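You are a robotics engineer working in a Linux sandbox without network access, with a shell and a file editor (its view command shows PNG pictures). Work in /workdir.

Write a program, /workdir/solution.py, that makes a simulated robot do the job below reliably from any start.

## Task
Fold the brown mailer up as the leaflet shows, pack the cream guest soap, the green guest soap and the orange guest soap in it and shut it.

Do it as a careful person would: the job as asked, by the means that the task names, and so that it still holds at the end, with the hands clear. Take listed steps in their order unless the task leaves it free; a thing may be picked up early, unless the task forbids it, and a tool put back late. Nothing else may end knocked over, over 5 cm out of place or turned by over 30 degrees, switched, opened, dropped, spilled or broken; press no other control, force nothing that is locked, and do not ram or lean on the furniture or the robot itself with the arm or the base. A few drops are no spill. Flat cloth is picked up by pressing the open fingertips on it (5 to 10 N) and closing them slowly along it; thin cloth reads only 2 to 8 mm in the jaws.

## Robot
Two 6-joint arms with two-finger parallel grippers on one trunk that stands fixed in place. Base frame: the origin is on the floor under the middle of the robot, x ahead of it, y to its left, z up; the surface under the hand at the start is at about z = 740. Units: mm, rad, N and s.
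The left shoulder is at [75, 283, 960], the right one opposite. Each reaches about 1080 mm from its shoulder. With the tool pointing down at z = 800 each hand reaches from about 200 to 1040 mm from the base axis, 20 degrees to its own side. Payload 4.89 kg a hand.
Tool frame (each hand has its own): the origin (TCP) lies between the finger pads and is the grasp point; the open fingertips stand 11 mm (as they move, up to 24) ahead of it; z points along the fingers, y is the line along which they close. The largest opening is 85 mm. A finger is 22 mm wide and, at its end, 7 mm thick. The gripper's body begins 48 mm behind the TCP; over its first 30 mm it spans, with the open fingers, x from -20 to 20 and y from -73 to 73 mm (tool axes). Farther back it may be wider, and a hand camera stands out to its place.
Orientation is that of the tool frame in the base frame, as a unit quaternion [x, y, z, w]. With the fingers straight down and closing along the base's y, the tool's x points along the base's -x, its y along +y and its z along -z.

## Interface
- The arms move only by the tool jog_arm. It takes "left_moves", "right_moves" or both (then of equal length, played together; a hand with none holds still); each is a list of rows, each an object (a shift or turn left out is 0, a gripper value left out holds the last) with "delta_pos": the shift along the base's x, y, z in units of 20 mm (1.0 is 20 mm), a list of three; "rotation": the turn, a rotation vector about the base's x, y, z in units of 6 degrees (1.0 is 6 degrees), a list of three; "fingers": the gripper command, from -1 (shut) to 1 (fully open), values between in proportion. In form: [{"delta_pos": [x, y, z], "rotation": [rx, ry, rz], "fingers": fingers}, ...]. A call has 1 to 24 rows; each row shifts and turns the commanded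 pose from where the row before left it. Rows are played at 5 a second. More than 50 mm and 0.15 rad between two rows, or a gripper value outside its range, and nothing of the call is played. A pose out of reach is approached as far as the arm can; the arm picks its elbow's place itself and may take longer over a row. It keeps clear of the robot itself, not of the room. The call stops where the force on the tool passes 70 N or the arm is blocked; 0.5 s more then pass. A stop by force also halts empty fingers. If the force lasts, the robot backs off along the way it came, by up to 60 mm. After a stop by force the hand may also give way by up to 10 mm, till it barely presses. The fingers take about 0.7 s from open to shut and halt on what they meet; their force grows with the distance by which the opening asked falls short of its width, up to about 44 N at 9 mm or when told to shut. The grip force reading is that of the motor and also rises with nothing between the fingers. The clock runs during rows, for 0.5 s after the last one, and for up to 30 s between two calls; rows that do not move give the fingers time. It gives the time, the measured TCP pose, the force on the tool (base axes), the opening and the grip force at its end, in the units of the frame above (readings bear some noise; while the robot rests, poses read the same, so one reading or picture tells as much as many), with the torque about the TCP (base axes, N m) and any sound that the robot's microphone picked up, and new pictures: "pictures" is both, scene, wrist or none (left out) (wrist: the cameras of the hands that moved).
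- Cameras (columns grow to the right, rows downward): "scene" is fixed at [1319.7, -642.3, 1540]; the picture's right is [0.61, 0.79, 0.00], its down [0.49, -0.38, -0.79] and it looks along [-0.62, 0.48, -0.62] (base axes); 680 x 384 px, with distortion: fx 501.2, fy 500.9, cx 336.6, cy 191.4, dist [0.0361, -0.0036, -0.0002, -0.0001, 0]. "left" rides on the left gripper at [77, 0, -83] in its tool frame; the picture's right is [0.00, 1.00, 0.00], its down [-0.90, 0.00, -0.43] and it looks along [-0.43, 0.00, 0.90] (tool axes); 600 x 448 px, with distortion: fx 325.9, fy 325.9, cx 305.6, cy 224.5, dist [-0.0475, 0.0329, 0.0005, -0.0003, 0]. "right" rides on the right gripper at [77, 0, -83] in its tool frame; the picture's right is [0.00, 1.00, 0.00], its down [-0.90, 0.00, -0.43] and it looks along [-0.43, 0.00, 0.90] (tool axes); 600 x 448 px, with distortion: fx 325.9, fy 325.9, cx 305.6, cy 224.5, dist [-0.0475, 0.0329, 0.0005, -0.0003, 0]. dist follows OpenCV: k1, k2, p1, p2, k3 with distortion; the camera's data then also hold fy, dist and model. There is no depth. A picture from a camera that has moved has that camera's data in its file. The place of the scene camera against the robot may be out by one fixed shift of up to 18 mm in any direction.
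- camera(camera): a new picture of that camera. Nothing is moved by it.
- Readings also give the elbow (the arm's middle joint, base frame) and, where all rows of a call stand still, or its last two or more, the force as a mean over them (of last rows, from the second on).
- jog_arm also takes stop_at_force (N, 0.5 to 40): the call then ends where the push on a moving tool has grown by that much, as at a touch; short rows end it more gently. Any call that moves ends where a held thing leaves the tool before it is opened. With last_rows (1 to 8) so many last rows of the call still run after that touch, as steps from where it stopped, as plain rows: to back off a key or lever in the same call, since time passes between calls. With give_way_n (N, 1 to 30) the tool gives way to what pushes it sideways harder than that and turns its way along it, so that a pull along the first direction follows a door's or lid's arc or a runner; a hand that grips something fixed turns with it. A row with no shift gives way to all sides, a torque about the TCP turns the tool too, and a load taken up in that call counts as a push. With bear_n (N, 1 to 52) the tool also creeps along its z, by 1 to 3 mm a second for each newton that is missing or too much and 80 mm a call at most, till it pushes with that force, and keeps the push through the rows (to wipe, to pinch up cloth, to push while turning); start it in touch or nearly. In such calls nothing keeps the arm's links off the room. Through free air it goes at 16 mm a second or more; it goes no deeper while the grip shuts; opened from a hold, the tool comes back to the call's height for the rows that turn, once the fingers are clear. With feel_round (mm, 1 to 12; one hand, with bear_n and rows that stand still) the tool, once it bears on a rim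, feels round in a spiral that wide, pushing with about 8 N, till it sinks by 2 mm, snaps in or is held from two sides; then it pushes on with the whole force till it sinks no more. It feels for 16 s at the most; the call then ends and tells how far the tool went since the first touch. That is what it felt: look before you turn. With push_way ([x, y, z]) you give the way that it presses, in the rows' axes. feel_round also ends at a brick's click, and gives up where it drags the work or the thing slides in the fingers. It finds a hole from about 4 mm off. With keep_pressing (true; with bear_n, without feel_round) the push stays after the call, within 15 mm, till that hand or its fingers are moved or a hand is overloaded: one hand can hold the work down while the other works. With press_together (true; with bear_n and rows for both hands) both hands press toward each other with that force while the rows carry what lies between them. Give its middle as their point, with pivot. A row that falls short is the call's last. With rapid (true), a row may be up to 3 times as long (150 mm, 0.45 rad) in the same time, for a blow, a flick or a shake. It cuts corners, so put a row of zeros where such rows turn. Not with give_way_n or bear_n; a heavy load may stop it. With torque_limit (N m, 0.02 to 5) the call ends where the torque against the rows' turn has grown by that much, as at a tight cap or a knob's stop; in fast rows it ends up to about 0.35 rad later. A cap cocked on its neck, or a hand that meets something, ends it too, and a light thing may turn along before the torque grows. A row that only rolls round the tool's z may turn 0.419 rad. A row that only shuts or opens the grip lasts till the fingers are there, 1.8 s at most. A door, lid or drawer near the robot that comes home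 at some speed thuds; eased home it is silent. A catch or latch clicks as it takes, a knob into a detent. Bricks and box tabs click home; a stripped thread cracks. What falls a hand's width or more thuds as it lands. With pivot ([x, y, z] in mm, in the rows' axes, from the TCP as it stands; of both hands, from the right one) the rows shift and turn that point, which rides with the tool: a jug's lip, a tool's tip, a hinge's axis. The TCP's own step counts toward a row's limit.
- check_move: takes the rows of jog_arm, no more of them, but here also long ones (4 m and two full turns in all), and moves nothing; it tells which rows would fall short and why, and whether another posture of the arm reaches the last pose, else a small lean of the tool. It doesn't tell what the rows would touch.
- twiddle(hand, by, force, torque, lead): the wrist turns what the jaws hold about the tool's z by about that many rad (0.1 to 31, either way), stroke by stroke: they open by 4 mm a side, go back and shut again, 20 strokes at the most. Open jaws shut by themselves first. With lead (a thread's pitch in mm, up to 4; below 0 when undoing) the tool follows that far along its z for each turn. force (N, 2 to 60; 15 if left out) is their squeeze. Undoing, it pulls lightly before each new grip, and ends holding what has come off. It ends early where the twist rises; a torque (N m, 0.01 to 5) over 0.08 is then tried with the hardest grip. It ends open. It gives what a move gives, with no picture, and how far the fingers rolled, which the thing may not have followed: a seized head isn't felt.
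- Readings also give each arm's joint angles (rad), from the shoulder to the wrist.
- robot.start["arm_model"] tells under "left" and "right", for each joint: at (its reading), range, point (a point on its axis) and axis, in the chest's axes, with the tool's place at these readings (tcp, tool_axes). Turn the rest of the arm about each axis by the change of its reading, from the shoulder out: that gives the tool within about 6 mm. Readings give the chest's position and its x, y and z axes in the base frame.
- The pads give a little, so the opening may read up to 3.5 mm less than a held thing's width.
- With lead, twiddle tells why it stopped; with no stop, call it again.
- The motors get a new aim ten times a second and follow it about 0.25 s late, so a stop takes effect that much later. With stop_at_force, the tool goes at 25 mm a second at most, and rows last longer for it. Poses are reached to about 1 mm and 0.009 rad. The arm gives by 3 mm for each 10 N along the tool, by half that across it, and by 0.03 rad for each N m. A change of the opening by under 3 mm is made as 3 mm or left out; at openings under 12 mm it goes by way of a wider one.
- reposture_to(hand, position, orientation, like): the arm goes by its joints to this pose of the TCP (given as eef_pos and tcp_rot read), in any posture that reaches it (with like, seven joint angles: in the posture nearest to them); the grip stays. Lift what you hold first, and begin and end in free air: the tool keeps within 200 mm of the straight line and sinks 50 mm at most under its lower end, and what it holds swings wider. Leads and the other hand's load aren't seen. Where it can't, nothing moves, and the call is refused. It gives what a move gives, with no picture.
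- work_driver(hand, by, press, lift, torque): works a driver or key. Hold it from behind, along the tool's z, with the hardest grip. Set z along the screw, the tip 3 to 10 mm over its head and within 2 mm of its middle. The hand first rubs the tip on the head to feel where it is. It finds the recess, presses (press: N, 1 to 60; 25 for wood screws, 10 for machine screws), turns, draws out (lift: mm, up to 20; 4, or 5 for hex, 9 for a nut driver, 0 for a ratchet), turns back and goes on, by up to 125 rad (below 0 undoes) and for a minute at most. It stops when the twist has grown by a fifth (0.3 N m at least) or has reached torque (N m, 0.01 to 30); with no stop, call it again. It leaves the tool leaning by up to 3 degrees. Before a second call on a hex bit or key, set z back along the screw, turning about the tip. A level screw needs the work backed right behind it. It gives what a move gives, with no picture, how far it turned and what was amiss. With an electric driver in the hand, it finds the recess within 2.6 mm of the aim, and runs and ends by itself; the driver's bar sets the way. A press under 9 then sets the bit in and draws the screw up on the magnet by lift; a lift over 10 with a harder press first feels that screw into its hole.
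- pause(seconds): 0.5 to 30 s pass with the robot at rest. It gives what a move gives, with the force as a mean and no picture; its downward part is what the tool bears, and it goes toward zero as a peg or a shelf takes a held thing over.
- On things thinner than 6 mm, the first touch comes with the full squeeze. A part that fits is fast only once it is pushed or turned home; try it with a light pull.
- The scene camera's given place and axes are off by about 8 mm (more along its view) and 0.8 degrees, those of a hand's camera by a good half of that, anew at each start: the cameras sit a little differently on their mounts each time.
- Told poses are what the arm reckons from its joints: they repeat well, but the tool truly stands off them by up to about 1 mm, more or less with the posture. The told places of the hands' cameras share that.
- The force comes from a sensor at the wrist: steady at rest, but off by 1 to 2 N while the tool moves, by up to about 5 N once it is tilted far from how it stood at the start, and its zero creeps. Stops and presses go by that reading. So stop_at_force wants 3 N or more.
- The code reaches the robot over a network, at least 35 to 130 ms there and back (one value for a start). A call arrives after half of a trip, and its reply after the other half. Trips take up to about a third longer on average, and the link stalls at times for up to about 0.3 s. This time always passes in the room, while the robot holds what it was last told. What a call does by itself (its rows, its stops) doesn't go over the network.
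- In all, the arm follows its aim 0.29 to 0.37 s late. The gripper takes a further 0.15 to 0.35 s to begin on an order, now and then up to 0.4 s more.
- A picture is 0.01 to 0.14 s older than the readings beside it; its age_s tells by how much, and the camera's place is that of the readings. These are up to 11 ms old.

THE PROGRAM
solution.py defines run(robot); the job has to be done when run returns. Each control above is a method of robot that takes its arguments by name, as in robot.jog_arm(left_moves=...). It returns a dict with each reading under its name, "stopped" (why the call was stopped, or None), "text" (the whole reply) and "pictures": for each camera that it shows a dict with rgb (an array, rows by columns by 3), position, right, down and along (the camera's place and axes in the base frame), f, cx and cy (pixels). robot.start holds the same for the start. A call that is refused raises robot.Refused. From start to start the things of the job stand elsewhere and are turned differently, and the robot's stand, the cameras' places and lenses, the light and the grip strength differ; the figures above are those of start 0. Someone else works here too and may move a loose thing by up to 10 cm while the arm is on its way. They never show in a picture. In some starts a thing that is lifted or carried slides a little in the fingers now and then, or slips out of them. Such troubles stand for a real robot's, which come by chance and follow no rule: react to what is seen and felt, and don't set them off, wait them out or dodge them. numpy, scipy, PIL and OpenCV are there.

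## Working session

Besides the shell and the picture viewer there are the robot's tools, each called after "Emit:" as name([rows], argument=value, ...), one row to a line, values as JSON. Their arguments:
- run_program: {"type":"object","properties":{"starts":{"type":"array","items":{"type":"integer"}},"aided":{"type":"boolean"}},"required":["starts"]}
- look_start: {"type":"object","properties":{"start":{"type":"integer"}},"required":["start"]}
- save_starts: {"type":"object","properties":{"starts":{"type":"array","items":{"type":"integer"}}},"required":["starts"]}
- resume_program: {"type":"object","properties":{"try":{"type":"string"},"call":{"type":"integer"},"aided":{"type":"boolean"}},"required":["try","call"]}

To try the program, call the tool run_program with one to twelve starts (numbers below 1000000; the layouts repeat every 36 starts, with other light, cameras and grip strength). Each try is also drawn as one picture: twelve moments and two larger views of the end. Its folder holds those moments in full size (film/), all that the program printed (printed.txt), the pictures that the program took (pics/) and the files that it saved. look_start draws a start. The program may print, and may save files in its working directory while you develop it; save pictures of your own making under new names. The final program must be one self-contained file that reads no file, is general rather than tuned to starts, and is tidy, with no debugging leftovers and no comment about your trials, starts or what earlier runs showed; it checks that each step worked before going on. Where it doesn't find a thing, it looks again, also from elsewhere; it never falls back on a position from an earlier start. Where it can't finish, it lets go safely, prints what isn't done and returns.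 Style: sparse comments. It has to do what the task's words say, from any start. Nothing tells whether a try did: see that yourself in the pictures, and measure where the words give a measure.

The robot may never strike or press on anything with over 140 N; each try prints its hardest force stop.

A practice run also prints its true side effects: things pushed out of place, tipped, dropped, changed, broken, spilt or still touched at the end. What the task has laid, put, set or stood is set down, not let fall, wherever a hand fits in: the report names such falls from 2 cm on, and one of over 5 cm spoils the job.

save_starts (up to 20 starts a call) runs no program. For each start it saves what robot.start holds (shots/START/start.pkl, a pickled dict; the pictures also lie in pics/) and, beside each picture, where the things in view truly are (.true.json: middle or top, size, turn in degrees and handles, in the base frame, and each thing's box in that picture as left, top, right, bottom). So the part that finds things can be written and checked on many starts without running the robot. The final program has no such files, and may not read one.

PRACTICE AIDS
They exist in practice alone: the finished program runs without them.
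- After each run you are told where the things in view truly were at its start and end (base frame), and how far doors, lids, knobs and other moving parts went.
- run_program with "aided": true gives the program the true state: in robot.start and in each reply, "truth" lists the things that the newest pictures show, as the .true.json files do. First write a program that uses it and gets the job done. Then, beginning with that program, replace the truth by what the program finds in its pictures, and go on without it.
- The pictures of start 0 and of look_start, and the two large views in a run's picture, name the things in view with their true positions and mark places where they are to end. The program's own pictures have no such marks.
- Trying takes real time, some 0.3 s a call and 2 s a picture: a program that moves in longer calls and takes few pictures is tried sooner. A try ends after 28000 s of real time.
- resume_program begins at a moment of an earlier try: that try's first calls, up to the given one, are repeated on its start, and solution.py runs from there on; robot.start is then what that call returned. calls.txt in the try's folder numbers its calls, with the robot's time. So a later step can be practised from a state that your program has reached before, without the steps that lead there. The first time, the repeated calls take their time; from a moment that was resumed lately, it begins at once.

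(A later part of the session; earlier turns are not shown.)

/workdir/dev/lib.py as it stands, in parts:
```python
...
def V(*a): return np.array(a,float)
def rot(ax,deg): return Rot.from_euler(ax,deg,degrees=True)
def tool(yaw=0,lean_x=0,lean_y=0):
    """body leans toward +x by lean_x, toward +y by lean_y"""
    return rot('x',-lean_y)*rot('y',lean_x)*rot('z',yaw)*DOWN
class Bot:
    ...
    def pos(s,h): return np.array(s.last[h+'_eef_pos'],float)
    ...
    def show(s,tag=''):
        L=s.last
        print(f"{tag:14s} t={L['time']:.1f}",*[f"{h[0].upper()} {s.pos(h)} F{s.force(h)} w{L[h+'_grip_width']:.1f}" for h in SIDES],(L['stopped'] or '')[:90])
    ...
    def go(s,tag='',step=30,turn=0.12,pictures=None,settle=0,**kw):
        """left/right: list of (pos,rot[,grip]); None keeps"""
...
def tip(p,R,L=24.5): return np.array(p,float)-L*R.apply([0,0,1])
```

View /workdir/v/m.png

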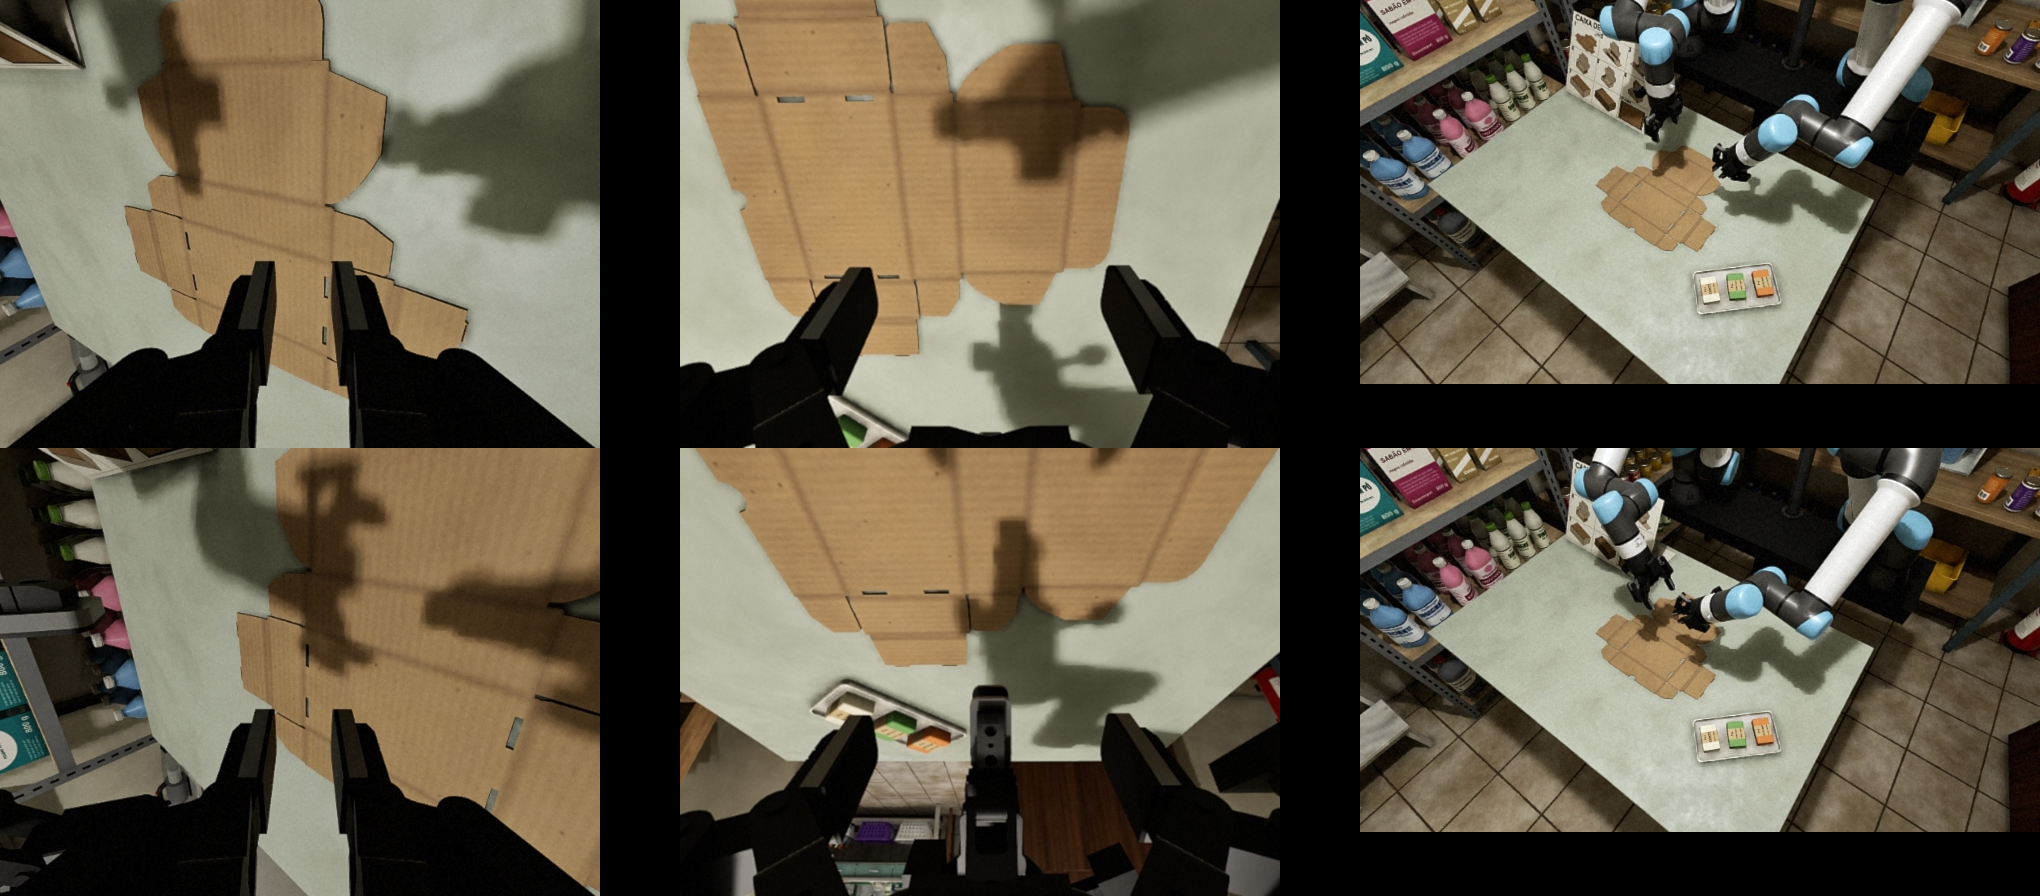

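```bash
cd /workdir; cat > solution.py <<'EOF'
import sys; sys.path.insert(0,'/workdir/dev')
from lib import *
def run(robot):
    b=Bot(robot)
    M=V(740,-60,740)
    RL=tool(90,0,25)*rot('z',180); RL=tool(-90,0,25); RR=tool(0,0,-10); RR=tool(0)
    b.go('above',right=[(tip(M+V(130,-45,40),RR),RR,-1)],left=[(tip(M+V(-5,60,40),RL,20),RL,0.5)],settle=2)
    b.go('hold',left=[(tip(M+V(-5,60,-3),RL,19),RL)],right=[(tip(M+V(127,-45,0),RR,24),RR)],step=8,settle=2)
    b.go('push',right=[(tip(M+V(112,-45,0),RR,24),RR)],step=2,stop_at_force=4)
    x0=b.pos('right')[0]-M[0]; print(x0)
    r=x0-56.5-11-2
    def arc(a):
        a=np.radians(a); return (tip(M+V(56.5+11+r*np.cos(a),-45,r*np.sin(a)),RR,24),RR)
    b.go('push',right=[arc(0)],settle=2)
    b.go('arc',right=[arc(a) for a in (3,6,9,12,16,20)],step=5,pictures='wrist')
    b.go('arc',right=[arc(a) for a in (25,30,35,40)],step=5,pictures='wrist')
EOF
```

```text
(no output)
```

Emit:
run_program(starts=[1], aided=true)

```text
start 1: the program ran to its end; ended at 14 s after 6 calls; force stops 0; side effects: parcel is still touched; picture: runs/007_start1/film.png
truly, at the start (base frame, mm): brown mailer middle [740.0, -60.0, 741.0], turned 90.0 degrees; cream guest soap middle [869.0, 247.0, 755.0], turned 45.0 degrees; brown mailer inside top [736.0, -60.0, 743.0], turned 90.0 degrees; green guest soap middle [819.0, 301.0, 755.0], turned 40.0 degrees; orange guest soap middle [769.0, 355.0, 755.0], turned 44.0 degrees; brown mailer left back ear middle [658.0, -180.0, 741.0], turned to 0.0 degrees (shut 90.0, open 0.0); brown mailer left lid wing middle [574.0, -166.0, 741.0], turned to 0.0 degrees (shut 90.0, open 0.0); brown mailer back wall middle [657.0, -60.0, 741.0], turned to -0.0 degrees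 (shut 90.0, open 0.0); brown mailer lid middle [576.0, -60.0, 741.0], turned to -0.0 degrees (shut 90.0, open 0.0); brown mailer left outer wall middle [740.0, -185.0, 741.0], turned to -0.0 degrees (shut 90.0, open 0.0); brown mailer left wall top middle [740.0, -215.0, 741.0], turned to 0.0 degrees (shut 90.0, open 0.0); brown mailer left inner wall middle [740.0, -244.0, 741.0], turned to 0.0 degrees (shut 90.0, open 0.0); brown mailer tuck flap middle [498.0, -60.0, 741.0], turned to -0.0 degrees (shut 90.0, open 0.0); brown mailer left front ear middle [822.0, -180.0, 741.0], turned to -0.0 degrees (shut 90.0, open 0.0); brown mailer right lid wing middle [574.0, 46.0, 741.0], turned to 0.0 degrees (shut 90.0, open 0.0); brown mailer front wall middle [823.0, -60.0, 741.0], turned to 0.0 degrees (shut 90.0, open 0.0)
truly, at the end (base frame, mm): brown mailer middle [738.0, -61.0, 741.0], turned 89.0 degrees; cream guest soap middle [869.0, 247.0, 755.0], turned 45.0 degrees; brown mailer inside top [734.0, -60.0, 743.0], turned 89.0 degrees; green guest soap middle [819.0, 301.0, 755.0], turned 40.0 degrees; orange guest soap middle [769.0, 355.0, 755.0], turned 44.0 degrees; brown mailer right outer wall middle [741.0, 64.0, 742.0], turned to 0.0 degrees (shut 90.0, open 0.0); brown mailer front wall middle [821.0, -62.0, 742.0], turned to 1.3 degrees (shut 90.0, open 0.0); brown mailer right wall top middle [741.0, 94.0, 742.0], turned to -0.0 degrees (shut 90.0, open 0.0); brown mailer right back ear middle [659.0, 61.0, 742.0], turned to 0.0 degrees (shut 90.0, open 0.0); brown mailer left front ear middle [818.0, -182.0, 742.0], turned to 0.0 degrees (shut 90.0, open 0.0); brown mailer right front ear middle [822.0, 58.0, 742.0], turned to 0.0 degrees (shut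 90.0, open 0.0); brown mailer back wall middle [655.0, -59.0, 741.0], turned to 0.0 degrees (shut 90.0, open 0.0); brown mailer right inner wall middle [742.0, 124.0, 742.0], turned to -0.0 degrees (shut 90.0, open 0.0); brown mailer left outer wall middle [736.0, -185.0, 742.0], turned to 0.0 degrees (shut 90.0, open 0.0); brown mailer left wall top middle [736.0, -215.0, 742.0], turned to -0.0 degrees (shut 90.0, open 0.0); brown mailer right lid wing middle [574.0, 49.0, 741.0], turned to 0.0 degrees (shut 90.0, open 0.0)
truly, parts that move: brown mailer left back ear turns from 90 (shut) to 0 (open) degrees: 0 at the start, 0 to 0 on the way, 0 at the end; brown mailer left lid wing turns from 90 (shut) to 0 (open) degrees: 0 at the start, 0 to 0 on the way, 0 at the end; brown mailer back wall turns from 90 (shut) to 0 (open) degrees: -0 at the start, -0 to -0 on the way, 0 at the end; brown mailer lid turns from 90 (shut) to 0 (open) degrees: -0 at the start, -0 to -0 on the way, -0 at the end; brown mailer left outer wall turns from 90 (shut) to 0 (open) degrees: -0 at the start, -0 to -0 on the way, 0 at the end; brown mailer left wall top turns from 90 (shut) to 0 (open) degrees: 0 at the start, 0 to 0 on the way, -0 at the end; brown mailer left inner wall turns from 90 (shut) to 0 (open) degrees: 0 at the start, 0 to 0 on the way, 0 at the end; brown mailer tuck flap turns from 90 (shut) to 0 (open) degrees: -0 at the start, -0 to -0 on the way, -0 at the end
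above          t=4.5 L [735.1   8.8 797.6] F[ 0.3  0.4 -1.5] w64.3 R [ 869.3 -104.4  804. ] F[ 0.2 -0.2 -0.3] w0.0 
hold           t=7.3 L [735.7   9.  762.6] F[-3.5  1.  16.9] w65.5 R [ 866.6 -104.7  764.5] F[-0.2  0.7  1.7] w0.0 
push           t=9.1 L [735.7   9.1 763.6] F[-0.5  0.8  2.8] w62.4 R [ 860.2 -103.8  764.4] F[ 0.2 -0.3  1.9] w0.0 stopped in row 6 (right hand): the force on the tool changed by as much as was asked; the 
120.20000000000005
push           t=10.3 L [735.7   9.  763.8] F[-1.3  0.3  3.1] w61.2 R [ 858.8 -104.8  764.5] F[2.7 1.3 3.1] w0.0 
arc            t=12.2 L [735.7   8.9 763.8] F[-1.8  0.3  3.9] w61.2 R [ 855.1 -105.7  780.6] F[ 0.6  0.2 -0.5] w0.0 
    {'front wall': 1.3} [([738.0, -61.0, 741.0], 89.0, 0)]
arc            t=13.7 L [735.7   8.9 763.8] F[-1.5  0.7  3.3] w61.2 R [ 846.5 -105.1  795.4] F[ 0.3 -0.2 -0.6] w0.0 
    {'front wall': 1.3} [([738.0, -61.0, 741.0], 89.0, 0)]
```

```bash
cd /workdir; cat > solution.py <<'EOF'
import sys; sys.path.insert(0,'/workdir/dev')
from lib import *
def run(robot):
    b=Bot(robot)
    M=V(740,-60,740)
    RL=tool(-90,0,25); RR=tool(0)
    b.go('above',right=[(tip(M+V(130,-30,40),RR),RR,-1)],left=[(tip(M+V(-5,60,40),RL,20),RL,0.5)],settle=2)
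    b.go('hold',left=[(tip(M+V(-5,60,-7),RL,19),RL)],right=[(tip(M+V(127,-30,0),RR,24),RR)],step=8,settle=2)
    r=49
    def arc(a):
        a=np.radians(a); return (tip(M+V(56.5+11+r*np.cos(a),-30,r*np.sin(a)),RR,24),RR)
    b.go('push',right=[arc(0)],step=3,settle=1,pictures='wrist')
    for a in (3,6,9,12,16,20,30):
        b.go('arc',right=[arc(a)],step=5,pictures='wrist')
EOF
```

```text
(no output)
```

Emit:
run_program(starts=[1], aided=true)

```text
start 1: the program ran to its end; ended at 17 s after 10 calls; force stops 0; side effects: parcel is still touched; picture: runs/008_start1/film.png
truly, at the start (base frame, mm): brown mailer middle [740.0, -60.0, 741.0], turned 90.0 degrees; cream guest soap middle [869.0, 247.0, 755.0], turned 45.0 degrees; brown mailer inside top [736.0, -60.0, 743.0], turned 90.0 degrees; green guest soap middle [819.0, 301.0, 755.0], turned 40.0 degrees; orange guest soap middle [769.0, 355.0, 755.0], turned 44.0 degrees; brown mailer left back ear middle [658.0, -180.0, 741.0], turned to 0.0 degrees (shut 90.0, open 0.0); brown mailer left lid wing middle [574.0, -166.0, 741.0], turned to 0.0 degrees (shut 90.0, open 0.0); brown mailer back wall middle [657.0, -60.0, 741.0], turned to -0.0 degrees (shut 90.0, open 0.0); brown mailer lid middle [576.0, -60.0, 741.0], turned to -0.0 degrees (shut 90.0, open 0.0); brown mailer left outer wall middle [740.0, -185.0, 741.0], turned to -0.0 degrees (shut 90.0, open 0.0); brown mailer left wall top middle [740.0, -215.0, 741.0], turned to 0.0 degrees (shut 90.0, open 0.0); brown mailer left inner wall middle [740.0, -244.0, 741.0], turned to 0.0 degrees (shut 90.0, open 0.0); brown mailer tuck flap middle [498.0, -60.0, 741.0], turned to -0.0 degrees (shut 90.0, open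 0.0); brown mailer left front ear middle [822.0, -180.0, 741.0], turned to -0.0 degrees (shut 90.0, open 0.0); brown mailer right lid wing middle [574.0, 46.0, 741.0], turned to 0.0 degrees (shut 90.0, open 0.0); brown mailer front wall middle [823.0, -60.0, 741.0], turned to 0.0 degrees (shut 90.0, open 0.0)
truly, at the end (base frame, mm): brown mailer middle [738.0, -61.0, 741.0], turned 89.0 degrees; cream guest soap middle [869.0, 247.0, 755.0], turned 45.0 degrees; brown mailer inside top [734.0, -61.0, 743.0], turned 89.0 degrees; green guest soap middle [819.0, 301.0, 755.0], turned 40.0 degrees; orange guest soap middle [769.0, 355.0, 755.0], turned 44.0 degrees; brown mailer right outer wall middle [740.0, 64.0, 742.0], turned to 0.1 degrees (shut 90.0, open 0.0); brown mailer front wall middle [821.0, -62.0, 742.0], turned to 0.0 degrees (shut 90.0, open 0.0); brown mailer right wall top middle [741.0, 94.0, 742.0], turned to -0.0 degrees (shut 90.0, open 0.0); brown mailer right back ear middle [659.0, 60.0, 742.0], turned to 0.0 degrees (shut 90.0, open 0.0); brown mailer right front ear middle [822.0, 58.0, 741.0], turned to 0.0 degrees (shut 90.0, open 0.0); brown mailer left front ear middle [818.0, -182.0, 742.0], turned to -0.0 degrees (shut 90.0, open 0.0); brown mailer back wall middle [655.0, -59.0, 741.0], turned to 0.0 degrees (shut 90.0, open 0.0); brown mailer right inner wall middle [741.0, 123.0, 742.0], turned to -0.0 degrees (shut 90.0, open 0.0); brown mailer left outer wall middle [737.0, -186.0, 742.0], turned to 0.0 degrees (shut 90.0, open 0.0); brown mailer right lid wing middle [574.0, 48.0, 742.0], turned to 0.0 degrees (shut 90.0, open 0.0); brown mailer lid middle [574.0, -58.0, 742.0], turned to -0.0 degrees (shut 90.0, open 0.0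)
truly, parts that move: brown mailer left back ear turns from 90 (shut) to 0 (open) degrees: 0 at the start, 0 to 0 on the way, 0 at the end; brown mailer left lid wing turns from 90 (shut) to 0 (open) degrees: 0 at the start, 0 to 0 on the way, 0 at the end; brown mailer back wall turns from 90 (shut) to 0 (open) degrees: -0 at the start, -0 to -0 on the way, 0 at the end; brown mailer lid turns from 90 (shut) to 0 (open) degrees: -0 at the start, -0 to -0 on the way, -0 at the end; brown mailer left outer wall turns from 90 (shut) to 0 (open) degrees: -0 at the start, -0 to -0 on the way, 0 at the end; brown mailer left wall top turns from 90 (shut) to 0 (open) degrees: 0 at the start, 0 to 0 on the way, -0 at the end; brown mailer left inner wall turns from 90 (shut) to 0 (open) degrees: 0 at the start, 0 to 0 on the way, 0 at the end; brown mailer tuck flap turns from 90 (shut) to 0 (open) degrees: -0 at the start, -0 to -0 on the way, -0 at the end
above          t=4.5 L [735.5   9.2 797.4] F[ 0.2  0.6 -1. ] w64.3 R [869.6 -90.7 804. ] F[ 0.2 -0.3 -0.2] w0.0 
hold           t=7.7 L [736.2   8.9 762.2] F[-4.8  3.5 24.4] w66.5 R [866.7 -90.8 764.5] F[1.  0.2 2.4] w0.0 
push           t=9.4 L [736.3   8.6 761.9] F[-4.3  2.4 24.7] w67.2 R [858.9 -92.1 764.5] F[ 9.6 -1.3  0.5] w0.0 
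    {} [([739.0, -61.0, 741.0], 89.0, 0)]
arc            t=10.2 L [736.2   8.5 761.9] F[-4.5  2.5 24.8] w67.2 R [858.8 -92.1 766.1] F[10.1 -2.8 -1.2] w0.0 
    {'front wall': 1.6} [([739.0, -61.0, 741.0], 89.0, 0)]
arc            t=11.1 L [736.2   8.6 761.9] F[-4.4  2.4 24.6] w67.2 R [858.5 -92.  768.2] F[ 9.3 -3.4 -1.9] w0.0 
    {'front wall': 4.2} [([739.0, -61.0, 741.0], 89.0, 0)]
arc            t=12.0 L [736.2   8.6 761.9] F[-4.9  2.9 25. ] w67.2 R [858.2 -92.3 770.9] F[ 9.8 -3.2 -1.9] w0.0 
    {'front wall': 6.9} [([739.0, -61.0, 741.0], 89.0, 0)]
arc            t=13.0 L [736.2   8.5 761.9] F[-4.7  2.5 25.2] w67.2 R [857.9 -92.3 773. ] F[ 9.2 -3.  -2.7] w0.0 
    {'front wall': 9.1} [([739.0, -61.0, 741.0], 89.0, 0)]
arc            t=14.7 L [736.    8.5 761.9] F[-4.5  2.  24.6] w67.2 R [854.9 -90.7 777. ] F[ 0.1  0.1 -0.1] w0.0 
    {} [([738.0, -61.0, 741.0], 89.0, 0)]
arc            t=15.6 L [736.1   8.5 761.9] F[-4.9  2.1 24.1] w67.2 R [853.9 -90.8 779.9] F[ 0.6  0.1 -0.2] w0.0 
    {} [([738.0, -61.0, 741.0], 89.0, 0)]
arc            t=16.6 L [736.1   8.5 761.9] F[-4.6  2.2 24.5] w67.2 R [850.  -90.4 788. ] F[ 0.2  0.2 -0.3] w0.0 
    {} [([738.0, -61.0, 741.0], 89.0, 0)]
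```

```bash
cd /workdir; cat > solution.py <<'EOF'
import sys; sys.path.insert(0,'/workdir/dev')
from lib import *
def run(robot):
    b=Bot(robot)
    M=V(740,-60,740)
    RL=tool(-90,0,25); RR=tool(0)
    b.go('above',right=[(tip(M+V(130,-25,40),RR),RR,-1)],left=[(tip(M+V(-5,55,40),RL,20),RL,0.5)],settle=2)
    b.go('hold',left=[(tip(M+V(-5,55,-15),RL,19),RL)],right=[(tip(M+V(127,-25,0),RR,24),RR)],step=8,settle=2)
    r=45.5
    def arc(a):
        a=np.radians(a); return (tip(M+V(56.5+11+r*np.cos(a),-25,r*np.sin(a)*1.1),RR,24),RR)
    b.go('push',right=[arc(0)],step=3,settle=1)
    for a in (5,10,15,20,25,30,35,40,50,60):
        b.go('arc%d'%a,right=[arc(a)],step=5,pictures='wrist' if a%10==0 else None)
EOF
```

```text
(no output)
```

Emit:
run_program(starts=[1], aided=true)

```text
start 1: the program ran to its end; ended at 20 s after 13 calls; force stops 0; side effects: parcel is still touched; picture: runs/009_start1/film.png
truly, at the start (base frame, mm): brown mailer middle [740.0, -60.0, 741.0], turned 90.0 degrees; cream guest soap middle [869.0, 247.0, 755.0], turned 45.0 degrees; brown mailer inside top [736.0, -60.0, 743.0], turned 90.0 degrees; green guest soap middle [819.0, 301.0, 755.0], turned 40.0 degrees; orange guest soap middle [769.0, 355.0, 755.0], turned 44.0 degrees; brown mailer left back ear middle [658.0, -180.0, 741.0], turned to 0.0 degrees (shut 90.0, open 0.0); brown mailer left lid wing middle [574.0, -166.0, 741.0], turned to 0.0 degrees (shut 90.0, open 0.0); brown mailer back wall middle [657.0, -60.0, 741.0], turned to -0.0 degrees (shut 90.0, open 0.0); brown mailer lid middle [576.0, -60.0, 741.0], turned to -0.0 degrees (shut 90.0, open 0.0); brown mailer left outer wall middle [740.0, -185.0, 741.0], turned to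 -0.0 degrees (shut 90.0, open 0.0); brown mailer left wall top middle [740.0, -215.0, 741.0], turned to 0.0 degrees (shut 90.0, open 0.0); brown mailer left inner wall middle [740.0, -244.0, 741.0], turned to 0.0 degrees (shut 90.0, open 0.0); brown mailer tuck flap middle [498.0, -60.0, 741.0], turned to -0.0 degrees (shut 90.0, open 0.0); brown mailer left front ear middle [822.0, -180.0, 741.0], turned to -0.0 degrees (shut 90.0, open 0.0); brown mailer right lid wing middle [574.0, 46.0, 741.0], turned to 0.0 degrees (shut 90.0, open 0.0); brown mailer front wall middle [823.0, -60.0, 741.0], turned to 0.0 degrees (shut 90.0, open 0.0)
truly, at the end (base frame, mm): brown mailer middle [738.0, -60.0, 741.0], turned 89.0 degrees; cream guest soap middle [869.0, 247.0, 755.0], turned 45.0 degrees; brown mailer inside top [734.0, -60.0, 743.0], turned 89.0 degrees; green guest soap middle [819.0, 301.0, 755.0], turned 40.0 degrees; orange guest soap middle [769.0, 355.0, 755.0], turned 44.0 degrees; brown mailer right outer wall middle [740.0, 65.0, 742.0], turned to 0.1 degrees (shut 90.0, open 0.0); brown mailer front wall middle [820.0, -62.0, 744.0], turned to 6.5 degrees (shut 90.0, open 0.0); brown mailer right wall top middle [741.0, 94.0, 742.0], turned to -0.0 degrees (shut 90.0, open 0.0); brown mailer right back ear middle [658.0, 61.0, 742.0], turned to 0.1 degrees (shut 90.0, open 0.0); brown mailer right front ear middle [822.0, 58.0, 744.0], turned to 0.0 degrees (shut 90.0, open 0.0); brown mailer back wall middle [655.0, -59.0, 742.0], turned to 0.1 degrees (shut 90.0, open 0.0); brown mailer left front ear middle [817.0, -182.0, 744.0], turned to -0.0 degrees (shut 90.0, open 0.0); brown mailer right inner wall middle [741.0, 124.0, 742.0], turned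 to -0.0 degrees (shut 90.0, open 0.0); brown mailer left outer wall middle [735.0, -185.0, 742.0], turned to 0.4 degrees (shut 90.0, open 0.0); brown mailer right lid wing middle [574.0, 49.0, 742.0], turned to -0.0 degrees (shut 90.0, open 0.0); brown mailer left wall top middle [735.0, -215.0, 742.0], turned to -0.0 degrees (shut 90.0, open 0.0)
truly, parts that move: brown mailer left back ear turns from 90 (shut) to 0 (open) degrees: 0 at the start, 0 to 0 on the way, 0 at the end; brown mailer left lid wing turns from 90 (shut) to 0 (open) degrees: 0 at the start, 0 to 0 on the way, 0 at the end; brown mailer back wall turns from 90 (shut) to 0 (open) degrees: -0 at the start, -0 to 0.1 on the way, 0.1 at the end; brown mailer lid turns from 90 (shut) to 0 (open) degrees: -0 at the start, -0 to -0 on the way, -0 at the end; brown mailer left outer wall turns from 90 (shut) to 0 (open) degrees: -0 at the start, -0 to 0.4 on the way, 0.4 at the end; brown mailer left wall top turns from 90 (shut) to 0 (open) degrees: 0 at the start, 0 to 0 on the way, -0 at the end; brown mailer left inner wall turns from 90 (shut) to 0 (open) degrees: 0 at the start, 0 to 0 on the way, 0 at the end; brown mailer tuck flap turns from 90 (shut) to 0 (open) degrees: -0 at the start, -0 to -0 on the way, -0 at the end
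above          t=4.5 L [735.3   3.7 797.8] F[ 0.6  1.  -1.3] w64.3 R [869.7 -85.7 804.1] F[ 0.1 -0.3 -0.1] w0.0 
hold           t=8.4 L [736.7   3.6 761.2] F[-5.   0.1 38.7] w68.9 R [866.7 -85.5 764.5] F[ 0.5 -1.4  2.3] w0.0 
push           t=10.3 L [736.3   3.5 761.1] F[-6.3  0.6 39. ] w69.1 R [857.9 -87.3 764.7] F[16.2 -2.2  0.2] w0.0 
arc5           t=11.1 L [736.2   3.5 761.1] F[-6.7  0.8 38.6] w69.1 R [857.6 -87.5 768.1] F[14.  -2.8 -1. ] w0.0 
arc10          t=12.0 L [736.2   3.5 761.1] F[-6.8  1.  38.6] w69.1 R [856.8 -87.5 771.9] F[15.  -2.8 -1.3] w0.0 
    {'front wall': 7.9} [([738.0, -60.0, 741.0], 89.0, 0)]
arc15          t=13.0 L [736.1   3.3 761.2] F[-6.5  0.9 39.1] w69.1 R [855.9 -87.7 775.8] F[14.4 -4.2 -2.1] w0.0 
arc20          t=13.8 L [736.1   3.4 761.2] F[-6.4  1.1 38.8] w69.1 R [854.8 -88.1 780.1] F[14.8 -3.6 -1.6] w0.0 
    {'front wall': 17.1} [([738.0, -60.0, 741.0], 89.0, 0)]
arc25          t=14.7 L [736.1   3.4 761.2] F[-6.5  0.9 38.4] w69.1 R [853.1 -87.8 785.1] F[12.5 -3.2 -0.5] w0.0 
arc30          t=15.7 L [736.1   3.5 761.3] F[-6.   1.  37.8] w68.9 R [846.8 -85.3 788.1] F[0.4 0.  0. ] w0.0 
    {'front wall': 6.5} [([738.0, -60.0, 741.0], 89.0, 0)]
arc35          t=16.6 L [736.    3.5 761.2] F[-6.2  1.  38.3] w69.1 R [844.7 -85.3 792. ] F[ 0.  -0.2 -0.7] w0.0 
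arc40          t=17.4 L [736.    3.5 761.2] F[-6.   0.9 38.2] w69.1 R [842.7 -84.9 795.1] F[ 0.7  0.  -0.4] w0.0 
    {'front wall': 6.5} [([738.0, -60.0, 741.0], 89.0, 0)]
arc50          t=18.5 L [736.1   3.5 761.2] F[-6.   0.9 38.2] w69.1 R [836.6 -85.1 801.1] F[ 0.1  0.1 -0.1] w0.0 
    {'front wall': 6.5} [([738.0, -60.0, 741.0], 89.0, 0)]
arc60          t=19.6 L [736.1   3.5 761.2] F[-6.   1.1 38.3] w69.1 R [830.  -85.6 806.2] F[ 0.7  0.4 -0.5] w0.0 
    {'front wall': 6.5} [([738.0, -60.0, 741.0], 89.0, 0)]
```

```bash
cd /workdir; cat > solution.py <<'EOF'
import sys; sys.path.insert(0,'/workdir/dev')
from lib import *
def cs(a): return np.cos(np.radians(a)),np.sin(np.radians(a))
def run(robot):
    b=Bot(robot)
    M=V(740,-60,740)
    RL=tool(-90,0,25); RR=tool(0)
    b.go('above',right=[(tip(M+V(130,-25,40),RR),RR,-1)],left=[(tip(M+V(-18,60,40),RL,20),RL,0.1)],settle=2)
    b.go('hold',left=[(tip(M+V(-18,60,-15),RL,21),RL)],right=[(tip(M+V(127,-25,0),RR,24),RR)],step=8,settle=2)
    def P(x,z): return (tip(M+V(x+11,-25,z),RR,24),RR)
    def arc(a):
        c,s=cs(a); return P(56.5+53*c-7*c,53*s-2*s*s)
    b.go('push',right=[arc(0)],step=3,settle=1)
    b.go('arc',right=[arc(a) for a in range(4,45,4)],step=5,pictures='wrist')
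    c,s=cs(44)
    b.go('off',right=[P(56.5+53*c+12,53*s-14),P(118,10),P(118,1)],step=8,pictures='wrist')
    def arc2(a):
        c,s=cs(a); h=min(53*s-8,36)
        x=56.5+53*c+1.5*s if a<=90 else 56.5+1.5/s+(h-1.5)*c/s
        return P(x-2,max(h,1))
    for top in (70,90,100,110):
        b.go('arc%d'%top,right=[arc2(a) for a in (range(10,top+1,10) if top==70 else (top-10,top))],step=8,pictures='wrist')
        b.go('off',right=[arc2(top-20),arc2(top-35)],step=8,pictures='wrist')
    b.go('wait',right=[(None,None)],settle=23,pictures='both')
EOF
```

```text
(no output)
```

Emit:
run_program(starts=[1], aided=true)

```text
start 1: the program ran to its end; ended at 36 s after 14 calls; force stops 0; side effects: parcel is still touched; parcel front is still touched; picture: runs/010_start1/film.png
truly, at the start (base frame, mm): brown mailer middle [740.0, -60.0, 741.0], turned 90.0 degrees; cream guest soap middle [869.0, 247.0, 755.0], turned 45.0 degrees; brown mailer inside top [736.0, -60.0, 743.0], turned 90.0 degrees; green guest soap middle [819.0, 301.0, 755.0], turned 40.0 degrees; orange guest soap middle [769.0, 355.0, 755.0], turned 44.0 degrees; brown mailer left back ear middle [658.0, -180.0, 741.0], turned to 0.0 degrees (shut 90.0, open 0.0); brown mailer left lid wing middle [574.0, -166.0, 741.0], turned to 0.0 degrees (shut 90.0, open 0.0); brown mailer back wall middle [657.0, -60.0, 741.0], turned to -0.0 degrees (shut 90.0, open 0.0); brown mailer lid middle [576.0, -60.0, 741.0], turned to -0.0 degrees (shut 90.0, open 0.0); brown mailer left outer wall middle [740.0, -185.0, 741.0], turned to -0.0 degrees (shut 90.0, open 0.0); brown mailer left wall top middle [740.0, -215.0, 741.0], turned to 0.0 degrees (shut 90.0, open 0.0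); brown mailer left inner wall middle [740.0, -244.0, 741.0], turned to 0.0 degrees (shut 90.0, open 0.0); brown mailer tuck flap middle [498.0, -60.0, 741.0], turned to -0.0 degrees (shut 90.0, open 0.0); brown mailer left front ear middle [822.0, -180.0, 741.0], turned to -0.0 degrees (shut 90.0, open 0.0); brown mailer right lid wing middle [574.0, 46.0, 741.0], turned to 0.0 degrees (shut 90.0, open 0.0); brown mailer front wall middle [823.0, -60.0, 741.0], turned to 0.0 degrees (shut 90.0, open 0.0)
truly, at the end (base frame, mm): brown mailer middle [738.0, -61.0, 741.0], turned 89.0 degrees; cream guest soap middle [869.0, 247.0, 755.0], turned 45.0 degrees; brown mailer inside top [734.0, -61.0, 743.0], turned 89.0 degrees; green guest soap middle [819.0, 301.0, 755.0], turned 40.0 degrees; orange guest soap middle [769.0, 355.0, 755.0], turned 44.0 degrees; brown mailer front wall middle [802.0, -62.0, 767.0], turned to 74.2 degrees (shut 90.0, open 0.0); brown mailer right outer wall middle [741.0, 64.0, 742.0], turned to 0.2 degrees (shut 90.0, open 0.0); brown mailer right back ear middle [659.0, 61.0, 742.0], turned to 0.1 degrees (shut 90.0, open 0.0); brown mailer right wall top middle [742.0, 94.0, 742.0], turned to -0.0 degrees (shut 90.0, open 0.0); brown mailer right front ear middle [804.0, 57.0, 766.0], turned to 0.0 degrees (shut 90.0, open 0.0); brown mailer back wall middle [655.0, -59.0, 742.0], turned to 0.1 degrees (shut 90.0, open 0.0); brown mailer left front ear middle [799.0, -182.0, 766.0], turned to -0.0 degrees (shut 90.0, open 0.0); brown mailer right inner wall middle [742.0, 123.0, 742.0], turned to -0.0 degrees (shut 90.0, open 0.0); brown mailer left outer wall middle [735.0, -186.0, 742.0], turned to 0.3 degrees (shut 90.0, open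 0.0); brown mailer right lid wing middle [575.0, 49.0, 742.0], turned to -0.0 degrees (shut 90.0, open 0.0); brown mailer lid middle [574.0, -57.0, 742.0], turned to -0.1 degrees (shut 90.0, open 0.0)
truly, parts that move: brown mailer left back ear turns from 90 (shut) to 0 (open) degrees: 0 at the start, 0 to 0 on the way, 0 at the end; brown mailer left lid wing turns from 90 (shut) to 0 (open) degrees: 0 at the start, 0 to 0 on the way, 0 at the end; brown mailer back wall turns from 90 (shut) to 0 (open) degrees: -0 at the start, -0 to 0.1 on the way, 0.1 at the end; brown mailer lid turns from 90 (shut) to 0 (open) degrees: -0 at the start, -0.1 to -0 on the way, -0.1 at the end; brown mailer left outer wall turns from 90 (shut) to 0 (open) degrees: -0 at the start, -0 to 0.3 on the way, 0.3 at the end; brown mailer left wall top turns from 90 (shut) to 0 (open) degrees: 0 at the start, 0 to 0 on the way, -0 at the end; brown mailer left inner wall turns from 90 (shut) to 0 (open) degrees: 0 at the start, 0 to 0 on the way, 0 at the end; brown mailer tuck flap turns from 90 (shut) to 0 (open) degrees: -0 at the start, -0 to -0 on the way, -0 at the end
above          t=4.5 L [721.5   9.1 797.9] F[ 0.1  0.8 -1.2] w47.3 R [869.7 -85.7 804.1] F[ 0.4 -0.2 -0.1] w0.0 
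hold           t=8.4 L [723.3   9.1 765.1] F[-6.2 -1.4 42.9] w50.9 R [866.6 -85.5 764.5] F[-0.6  0.3  2.3] w0.0 
push           t=10.2 L [723.   9. 765.] F[-6.8 -0.1 43.2] w50.9 R [857.9 -87.5 764.6] F[14.1 -2.4 -0.2] w0.0 
arc            t=13.1 L [722.8   9.1 765.1] F[-7.2 -0.2 42.6] w50.9 R [840.9 -85.1 799.6] F[ 0.3 -0.1 -0.1] w0.0 
    {'front wall': 5.4} [([738.0, -61.0, 741.0], 89.0, 0)]
off            t=15.4 L [722.9   9.2 765.1] F[-6.9  0.2 42.5] w50.9 R [868.8 -85.6 764.6] F[ 0.2  0.1 -0.1] w0.0 
    {'front wall': 5.4} [([738.0, -61.0, 741.0], 89.0, 0)]
arc70          t=18.9 L [722.9   9.1 765. ] F[-6.8 -0.3 42.3] w50.9 R [826.7 -85.9 801.9] F[ 6.  -0.7  2.4] w0.0 
    {'front wall': 66.8} [([738.0, -61.0, 741.0], 89.0, 0)]
off            t=20.5 L [722.9   9.2 765. ] F[-6.9 -0.3 42.8] w50.9 R [849.9 -85.5 785.9] F[1.6 0.2 0.2] w0.0 
    {'front wall': 33.2} [([738.0, -61.0, 741.0], 89.0, 0)]
arc90          t=22.6 L [722.9   9.2 765. ] F[-6.8 -0.5 42.5] w50.9 R [808.1 -85.7 800.2] F[4.  0.  0.5] w0.0 
    {'front wall': 88.0} [([738.0, -61.0, 741.0], 89.0, 0)]
off            t=24.2 L [723.    9.2 765. ] F[-6.5 -0.6 43.2] w50.9 R [837.2 -86.1 798.9] F[ 1.1  0.5 -0.1] w0.0 
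    {'front wall': 54.1} [([738.0, -61.0, 741.0], 89.0, 0)]
arc100         t=25.9 L [723.    9.2 765. ] F[-6.5 -0.3 43.1] w50.9 R [802.6 -85.6 800.2] F[5.5 0.1 0.2] w0.0 
    {'front wall': 96.0} [([738.0, -61.0, 741.0], 89.0, 0)]
off            t=27.4 L [723.    9.2 765. ] F[-6.5 -0.7 42.7] w50.9 R [829.3 -85.7 799.5] F[1.1 0.1 0.1] w0.0 
    {'front wall': 64.3} [([738.0, -61.0, 741.0], 89.0, 0)]
arc110         t=29.1 L [722.9   9.2 765.1] F[-7.5 -0.1 43. ] w50.9 R [797.2 -85.3 799.2] F[ 8.8  1.2 -0.1] w0.0 
    {'front wall': 104.6} [([738.0, -61.0, 741.0], 89.0, 0)]
off            t=30.5 L [723.    9.2 765.1] F[-6.6 -0.3 42.8] w50.9 R [820.5 -85.6 799. ] F[ 1.2  1.  -0.2] w0.0 
    {'front wall': 74.4} [([738.0, -61.0, 741.0], 89.0, 0)]
wait           t=36.0 L [723.1   9.2 765.1] F[-6.1 -0.8 42.6] w50.9 R [820.7 -85.8 799.3] F[1.3 0.3 0.1] w0.0 
    {'front wall': 74.2} [([738.0, -61.0, 741.0], 89.0, 0)]
```

```bash
cd /workdir; cat > solution.py <<'EOF'
import sys; sys.path.insert(0,'/workdir/dev')
from lib import *
def cs(a): return np.cos(np.radians(a)),np.sin(np.radians(a))
def run(robot):
    b=Bot(robot); b.grip['left']=0.1
    M=V(738,-60,740); RR=tool(0)
    def P(x,z): return (tip(M+V(x+11,-25,z),RR,24),RR)
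    def arc2(a):
        c,s=cs(a); h=min(53*s-8,44)
        x=56.5+53*c+1.5*s if a<=90 else 56.5+1.5/s+(h-1.5)*c/s
        return P(x,max(h,1))
    b.go('off',right=[arc2(60),arc2(45),arc2(30)],step=8,pictures='wrist')
    for top in (105,115,125,135,145):
        b.go('arc%d'%top,right=[arc2(a) for a in range(55,top+1,10)],step=12,pictures='wrist')
        b.go('off',right=[arc2(a) for a in range(top-10,40,-10)],step=12,pictures='wrist')
    b.go('wait',right=[(None,None)],settle=23,pictures='both')
EOF
```

```text
(no output)
```

Emit:
resume_program(try="010_start1", call=14, aided=true)

```text
start 1: the program ran to its end; ended at 68 s after 12 calls; force stops 0; side effects: parcel is still touched; picture: runs/011_start1/film.png
truly, at the start (base frame, mm): brown mailer middle [740.0, -60.0, 741.0], turned 90.0 degrees; cream guest soap middle [869.0, 247.0, 755.0], turned 45.0 degrees; brown mailer inside top [736.0, -60.0, 743.0], turned 90.0 degrees; green guest soap middle [819.0, 301.0, 755.0], turned 40.0 degrees; orange guest soap middle [769.0, 355.0, 755.0], turned 44.0 degrees; brown mailer left back ear middle [658.0, -180.0, 741.0], turned to 0.0 degrees (shut 90.0, open 0.0); brown mailer left lid wing middle [574.0, -166.0, 741.0], turned to 0.0 degrees (shut 90.0, open 0.0); brown mailer back wall middle [657.0, -60.0, 741.0], turned to -0.0 degrees (shut 90.0, open 0.0); brown mailer lid middle [576.0, -60.0, 741.0], turned to -0.0 degrees (shut 90.0, open 0.0); brown mailer left outer wall middle [740.0, -185.0, 741.0], turned to -0.0 degrees (shut 90.0, open 0.0); brown mailer left wall top middle [740.0, -215.0, 741.0], turned to 0.0 degrees (shut 90.0, open 0.0); brown mailer left inner wall middle [740.0, -244.0, 741.0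], turned to 0.0 degrees (shut 90.0, open 0.0); brown mailer tuck flap middle [498.0, -60.0, 741.0], turned to -0.0 degrees (shut 90.0, open 0.0); brown mailer left front ear middle [822.0, -180.0, 741.0], turned to -0.0 degrees (shut 90.0, open 0.0); brown mailer right lid wing middle [574.0, 46.0, 741.0], turned to 0.0 degrees (shut 90.0, open 0.0); brown mailer front wall middle [823.0, -60.0, 741.0], turned to 0.0 degrees (shut 90.0, open 0.0)
truly, at the end (base frame, mm): brown mailer middle [736.0, -62.0, 741.0], turned 87.0 degrees; cream guest soap middle [869.0, 247.0, 755.0], turned 45.0 degrees; brown mailer inside top [732.0, -62.0, 743.0], turned 87.0 degrees; green guest soap middle [819.0, 301.0, 755.0], turned 40.0 degrees; orange guest soap middle [769.0, 355.0, 755.0], turned 44.0 degrees; brown mailer front wall middle [804.0, -66.0, 765.0], turned to 63.5 degrees (shut 90.0, open 0.0); brown mailer right outer wall middle [743.0, 63.0, 742.0], turned to 0.2 degrees (shut 90.0, open 0.0); brown mailer right back ear middle [661.0, 62.0, 742.0], turned to 0.1 degrees (shut 90.0, open 0.0); brown mailer right wall top middle [744.0, 93.0, 742.0], turned to -0.0 degrees (shut 90.0, open 0.0); brown mailer right front ear middle [810.0, 54.0, 764.0], turned to 0.0 degrees (shut 90.0, open 0.0); brown mailer back wall middle [653.0, -57.0, 742.0], turned to 0.1 degrees (shut 90.0, open 0.0); brown mailer left front ear middle [796.0, -185.0, 764.0], turned to -0.0 degrees (shut 90.0, open 0.0); brown mailer right inner wall middle [746.0, 122.0, 742.0], turned to -0.0 degrees (shut 90.0, open 0.0); brown mailer right lid wing middle [576.0, 53.0, 742.0], turned to 0.0 degrees (shut 90.0, open 0.0); brown mailer left outer wall middle [729.0, -187.0, 742.0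], turned to 0.2 degrees (shut 90.0, open 0.0); brown mailer lid middle [571.0, -53.0, 742.0], turned to -0.1 degrees (shut 90.0, open 0.0)
truly, parts that move: brown mailer left back ear turns from 90 (shut) to 0 (open) degrees: 0 at the start, 0 to 0 on the way, 0 at the end; brown mailer left lid wing turns from 90 (shut) to 0 (open) degrees: 0 at the start, 0 to 0 on the way, 0 at the end; brown mailer back wall turns from 90 (shut) to 0 (open) degrees: -0 at the start, -0 to 0.1 on the way, 0.1 at the end; brown mailer lid turns from 90 (shut) to 0 (open) degrees: -0 at the start, -0.1 to -0 on the way, -0.1 at the end; brown mailer left outer wall turns from 90 (shut) to 0 (open) degrees: -0 at the start, -0 to 0.3 on the way, 0.2 at the end; brown mailer left wall top turns from 90 (shut) to 0 (open) degrees: 0 at the start, 0 to 0 on the way, -0 at the end; brown mailer left inner wall turns from 90 (shut) to 0 (open) degrees: 0 at the start, 0 to 0 on the way, 0 at the end; brown mailer tuck flap turns from 90 (shut) to 0 (open) degrees: -0 at the start, -0 to -0 on the way, -0 at the end
off            t=37.9 L [723.2   9.  765.1] F[-6.5 -0.6 42.6] w50.9 R [851.8 -84.6 782.5] F[ 0.   0.2 -0.1] w0.0 
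    {'front wall': 51.8} [([738.0, -61.0, 741.0], 89.0, 0)]
arc105         t=40.0 L [723.3   9.  765.1] F[-6.1 -0.4 42.3] w50.9 R [796.7 -84.5 807.9] F[4.5 1.  0.2] w0.0 
    {'front wall': 103.0} [([738.0, -61.0, 741.0], 89.0, 0)]
off            t=41.9 L [723.3   9.1 765.1] F[-6.3 -1.  42.5] w50.9 R [844.2 -84.9 793.9] F[0.  0.3 0.2] w0.0 
    {'front wall': 53.7} [([738.0, -61.0, 741.0], 89.0, 0)]
arc115         t=43.9 L [722.2   9.1 765.5] F[-11.5   1.   43.7] w49.2 R [793.1 -85.1 807.2] F[12.8  0.   3.4] w0.0 
    {'front wall': 106.7} [([738.0, -61.0, 741.0], 88.0, 0)]
off            t=46.0 L [722.9   9.1 765.1] F[-6.4 -0.4 43.1] w50.9 R [843.6 -84.6 793.2] F[ 0.2  0.7 -0.3] w0.0 
    {'front wall': 56.4} [([738.0, -61.0, 741.0], 88.0, 0)]
arc125         t=48.9 L [720.2   9.  765.5] F[-15.9   0.6  44.7] w49.2 R [789.  -85.9 806.2] F[16.4 -0.4  9.5] w0.0 
    {'front wall': 110.2} [([737.0, -62.0, 741.0], 88.0, 0)]
off            t=52.1 L [722.9   9.  764.9] F[-6.9 -0.3 41.7] w51.6 R [843.5 -85.1 793.5] F[-0.3 -0.2 -0.5] w0.0 
    {'front wall': 60.2} [([737.0, -62.0, 741.0], 88.0, 0)]
arc135         t=54.6 L [720.1   9.3 765.7] F[-16.9   1.2  44.5] w48.7 R [787.6 -85.2 805.2] F[20.7 -0.2 16.8] w0.0 
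    {'front wall': 111.4} [([736.0, -62.0, 741.0], 87.0, 0)]
off            t=57.1 L [723.    9.2 764.9] F[-6.1 -0.1 42.2] w51.6 R [843.5 -84.7 794. ] F[ 0.2  0.2 -0.2] w0.0 
    {'front wall': 62.0} [([736.0, -62.0, 741.0], 87.0, 0)]
arc145         t=59.8 L [720.    9.4 765.5] F[-16.8   1.8  43.5] w48.7 R [787.1 -84.5 804.7] F[19.4  0.1 29. ] w0.0 
    {'front wall': 111.9} [([736.0, -62.0, 741.0], 87.0, 0)]
off            t=62.5 L [722.2   9.  764.8] F[-8.1  0.4 42.5] w52.1 R [844.1 -84.9 794.2] F[0.2 0.  0.3] w0.0 
    {'front wall': 63.5} [([735.0, -62.0, 741.0], 87.0, 0)]
wait           t=68.0 L [722.4   9.  764.9] F[-7.2 -0.3 42.4] w52.1 R [844.  -85.  793.9] F[ 0.1 -0.1 -0.1] w0.0 
    {'front wall': 63.5} [([736.0, -62.0, 741.0], 87.0, 0)]
```

```bash
cd /workdir; cat > solution.py <<'EOF'
import sys; sys.path.insert(0,'/workdir/dev')
from lib import *
def cs(a): return np.cos(np.radians(a)),np.sin(np.radians(a))
def run(robot):
    b=Bot(robot); b.grip['left']=0.1
    M=V(738,-60,740); RR=tool(0)
    def P(x,z): return (tip(M+V(x+11,-25,z),RR,24),RR)
    def arc2(a):
        c,s=cs(a); h=min(53*s-8,44)
        x=56.5+53*c+1.5*s if a<=90 else 56.5+1.5/s+(h-1.5)*c/s
        return P(x,max(h,1))
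    b.go('arc',right=[arc2(a) for a in (85,95,105)],step=12,pictures='wrist')
    for i in range(4):
        b.last=robot.pause(seconds=10); b.show('hold')
    b.go('off',right=[arc2(a) for a in range(95,40,-10)],step=12,pictures='wrist')
    for k in range(2):
        b.go('cyc',right=([arc2(a) for a in (65,85,105)]+[arc2(a) for a in (85,65,50)])*6,step=25,pictures='wrist')
    b.go('arc',right=[arc2(a) for a in (65,85,95,105,115,120)],step=12,pictures='wrist')
    for i in range(2):
        b.last=robot.pause(seconds=20); b.show('hold')
    b.go('off',right=[arc2(a) for a in range(95,40,-10)],step=12,pictures='wrist')
    b.last=robot.pause(seconds=30)
    b.go('wait',right=[(None,None)],pictures='wrist')
EOF
```

```text
(no output)
```

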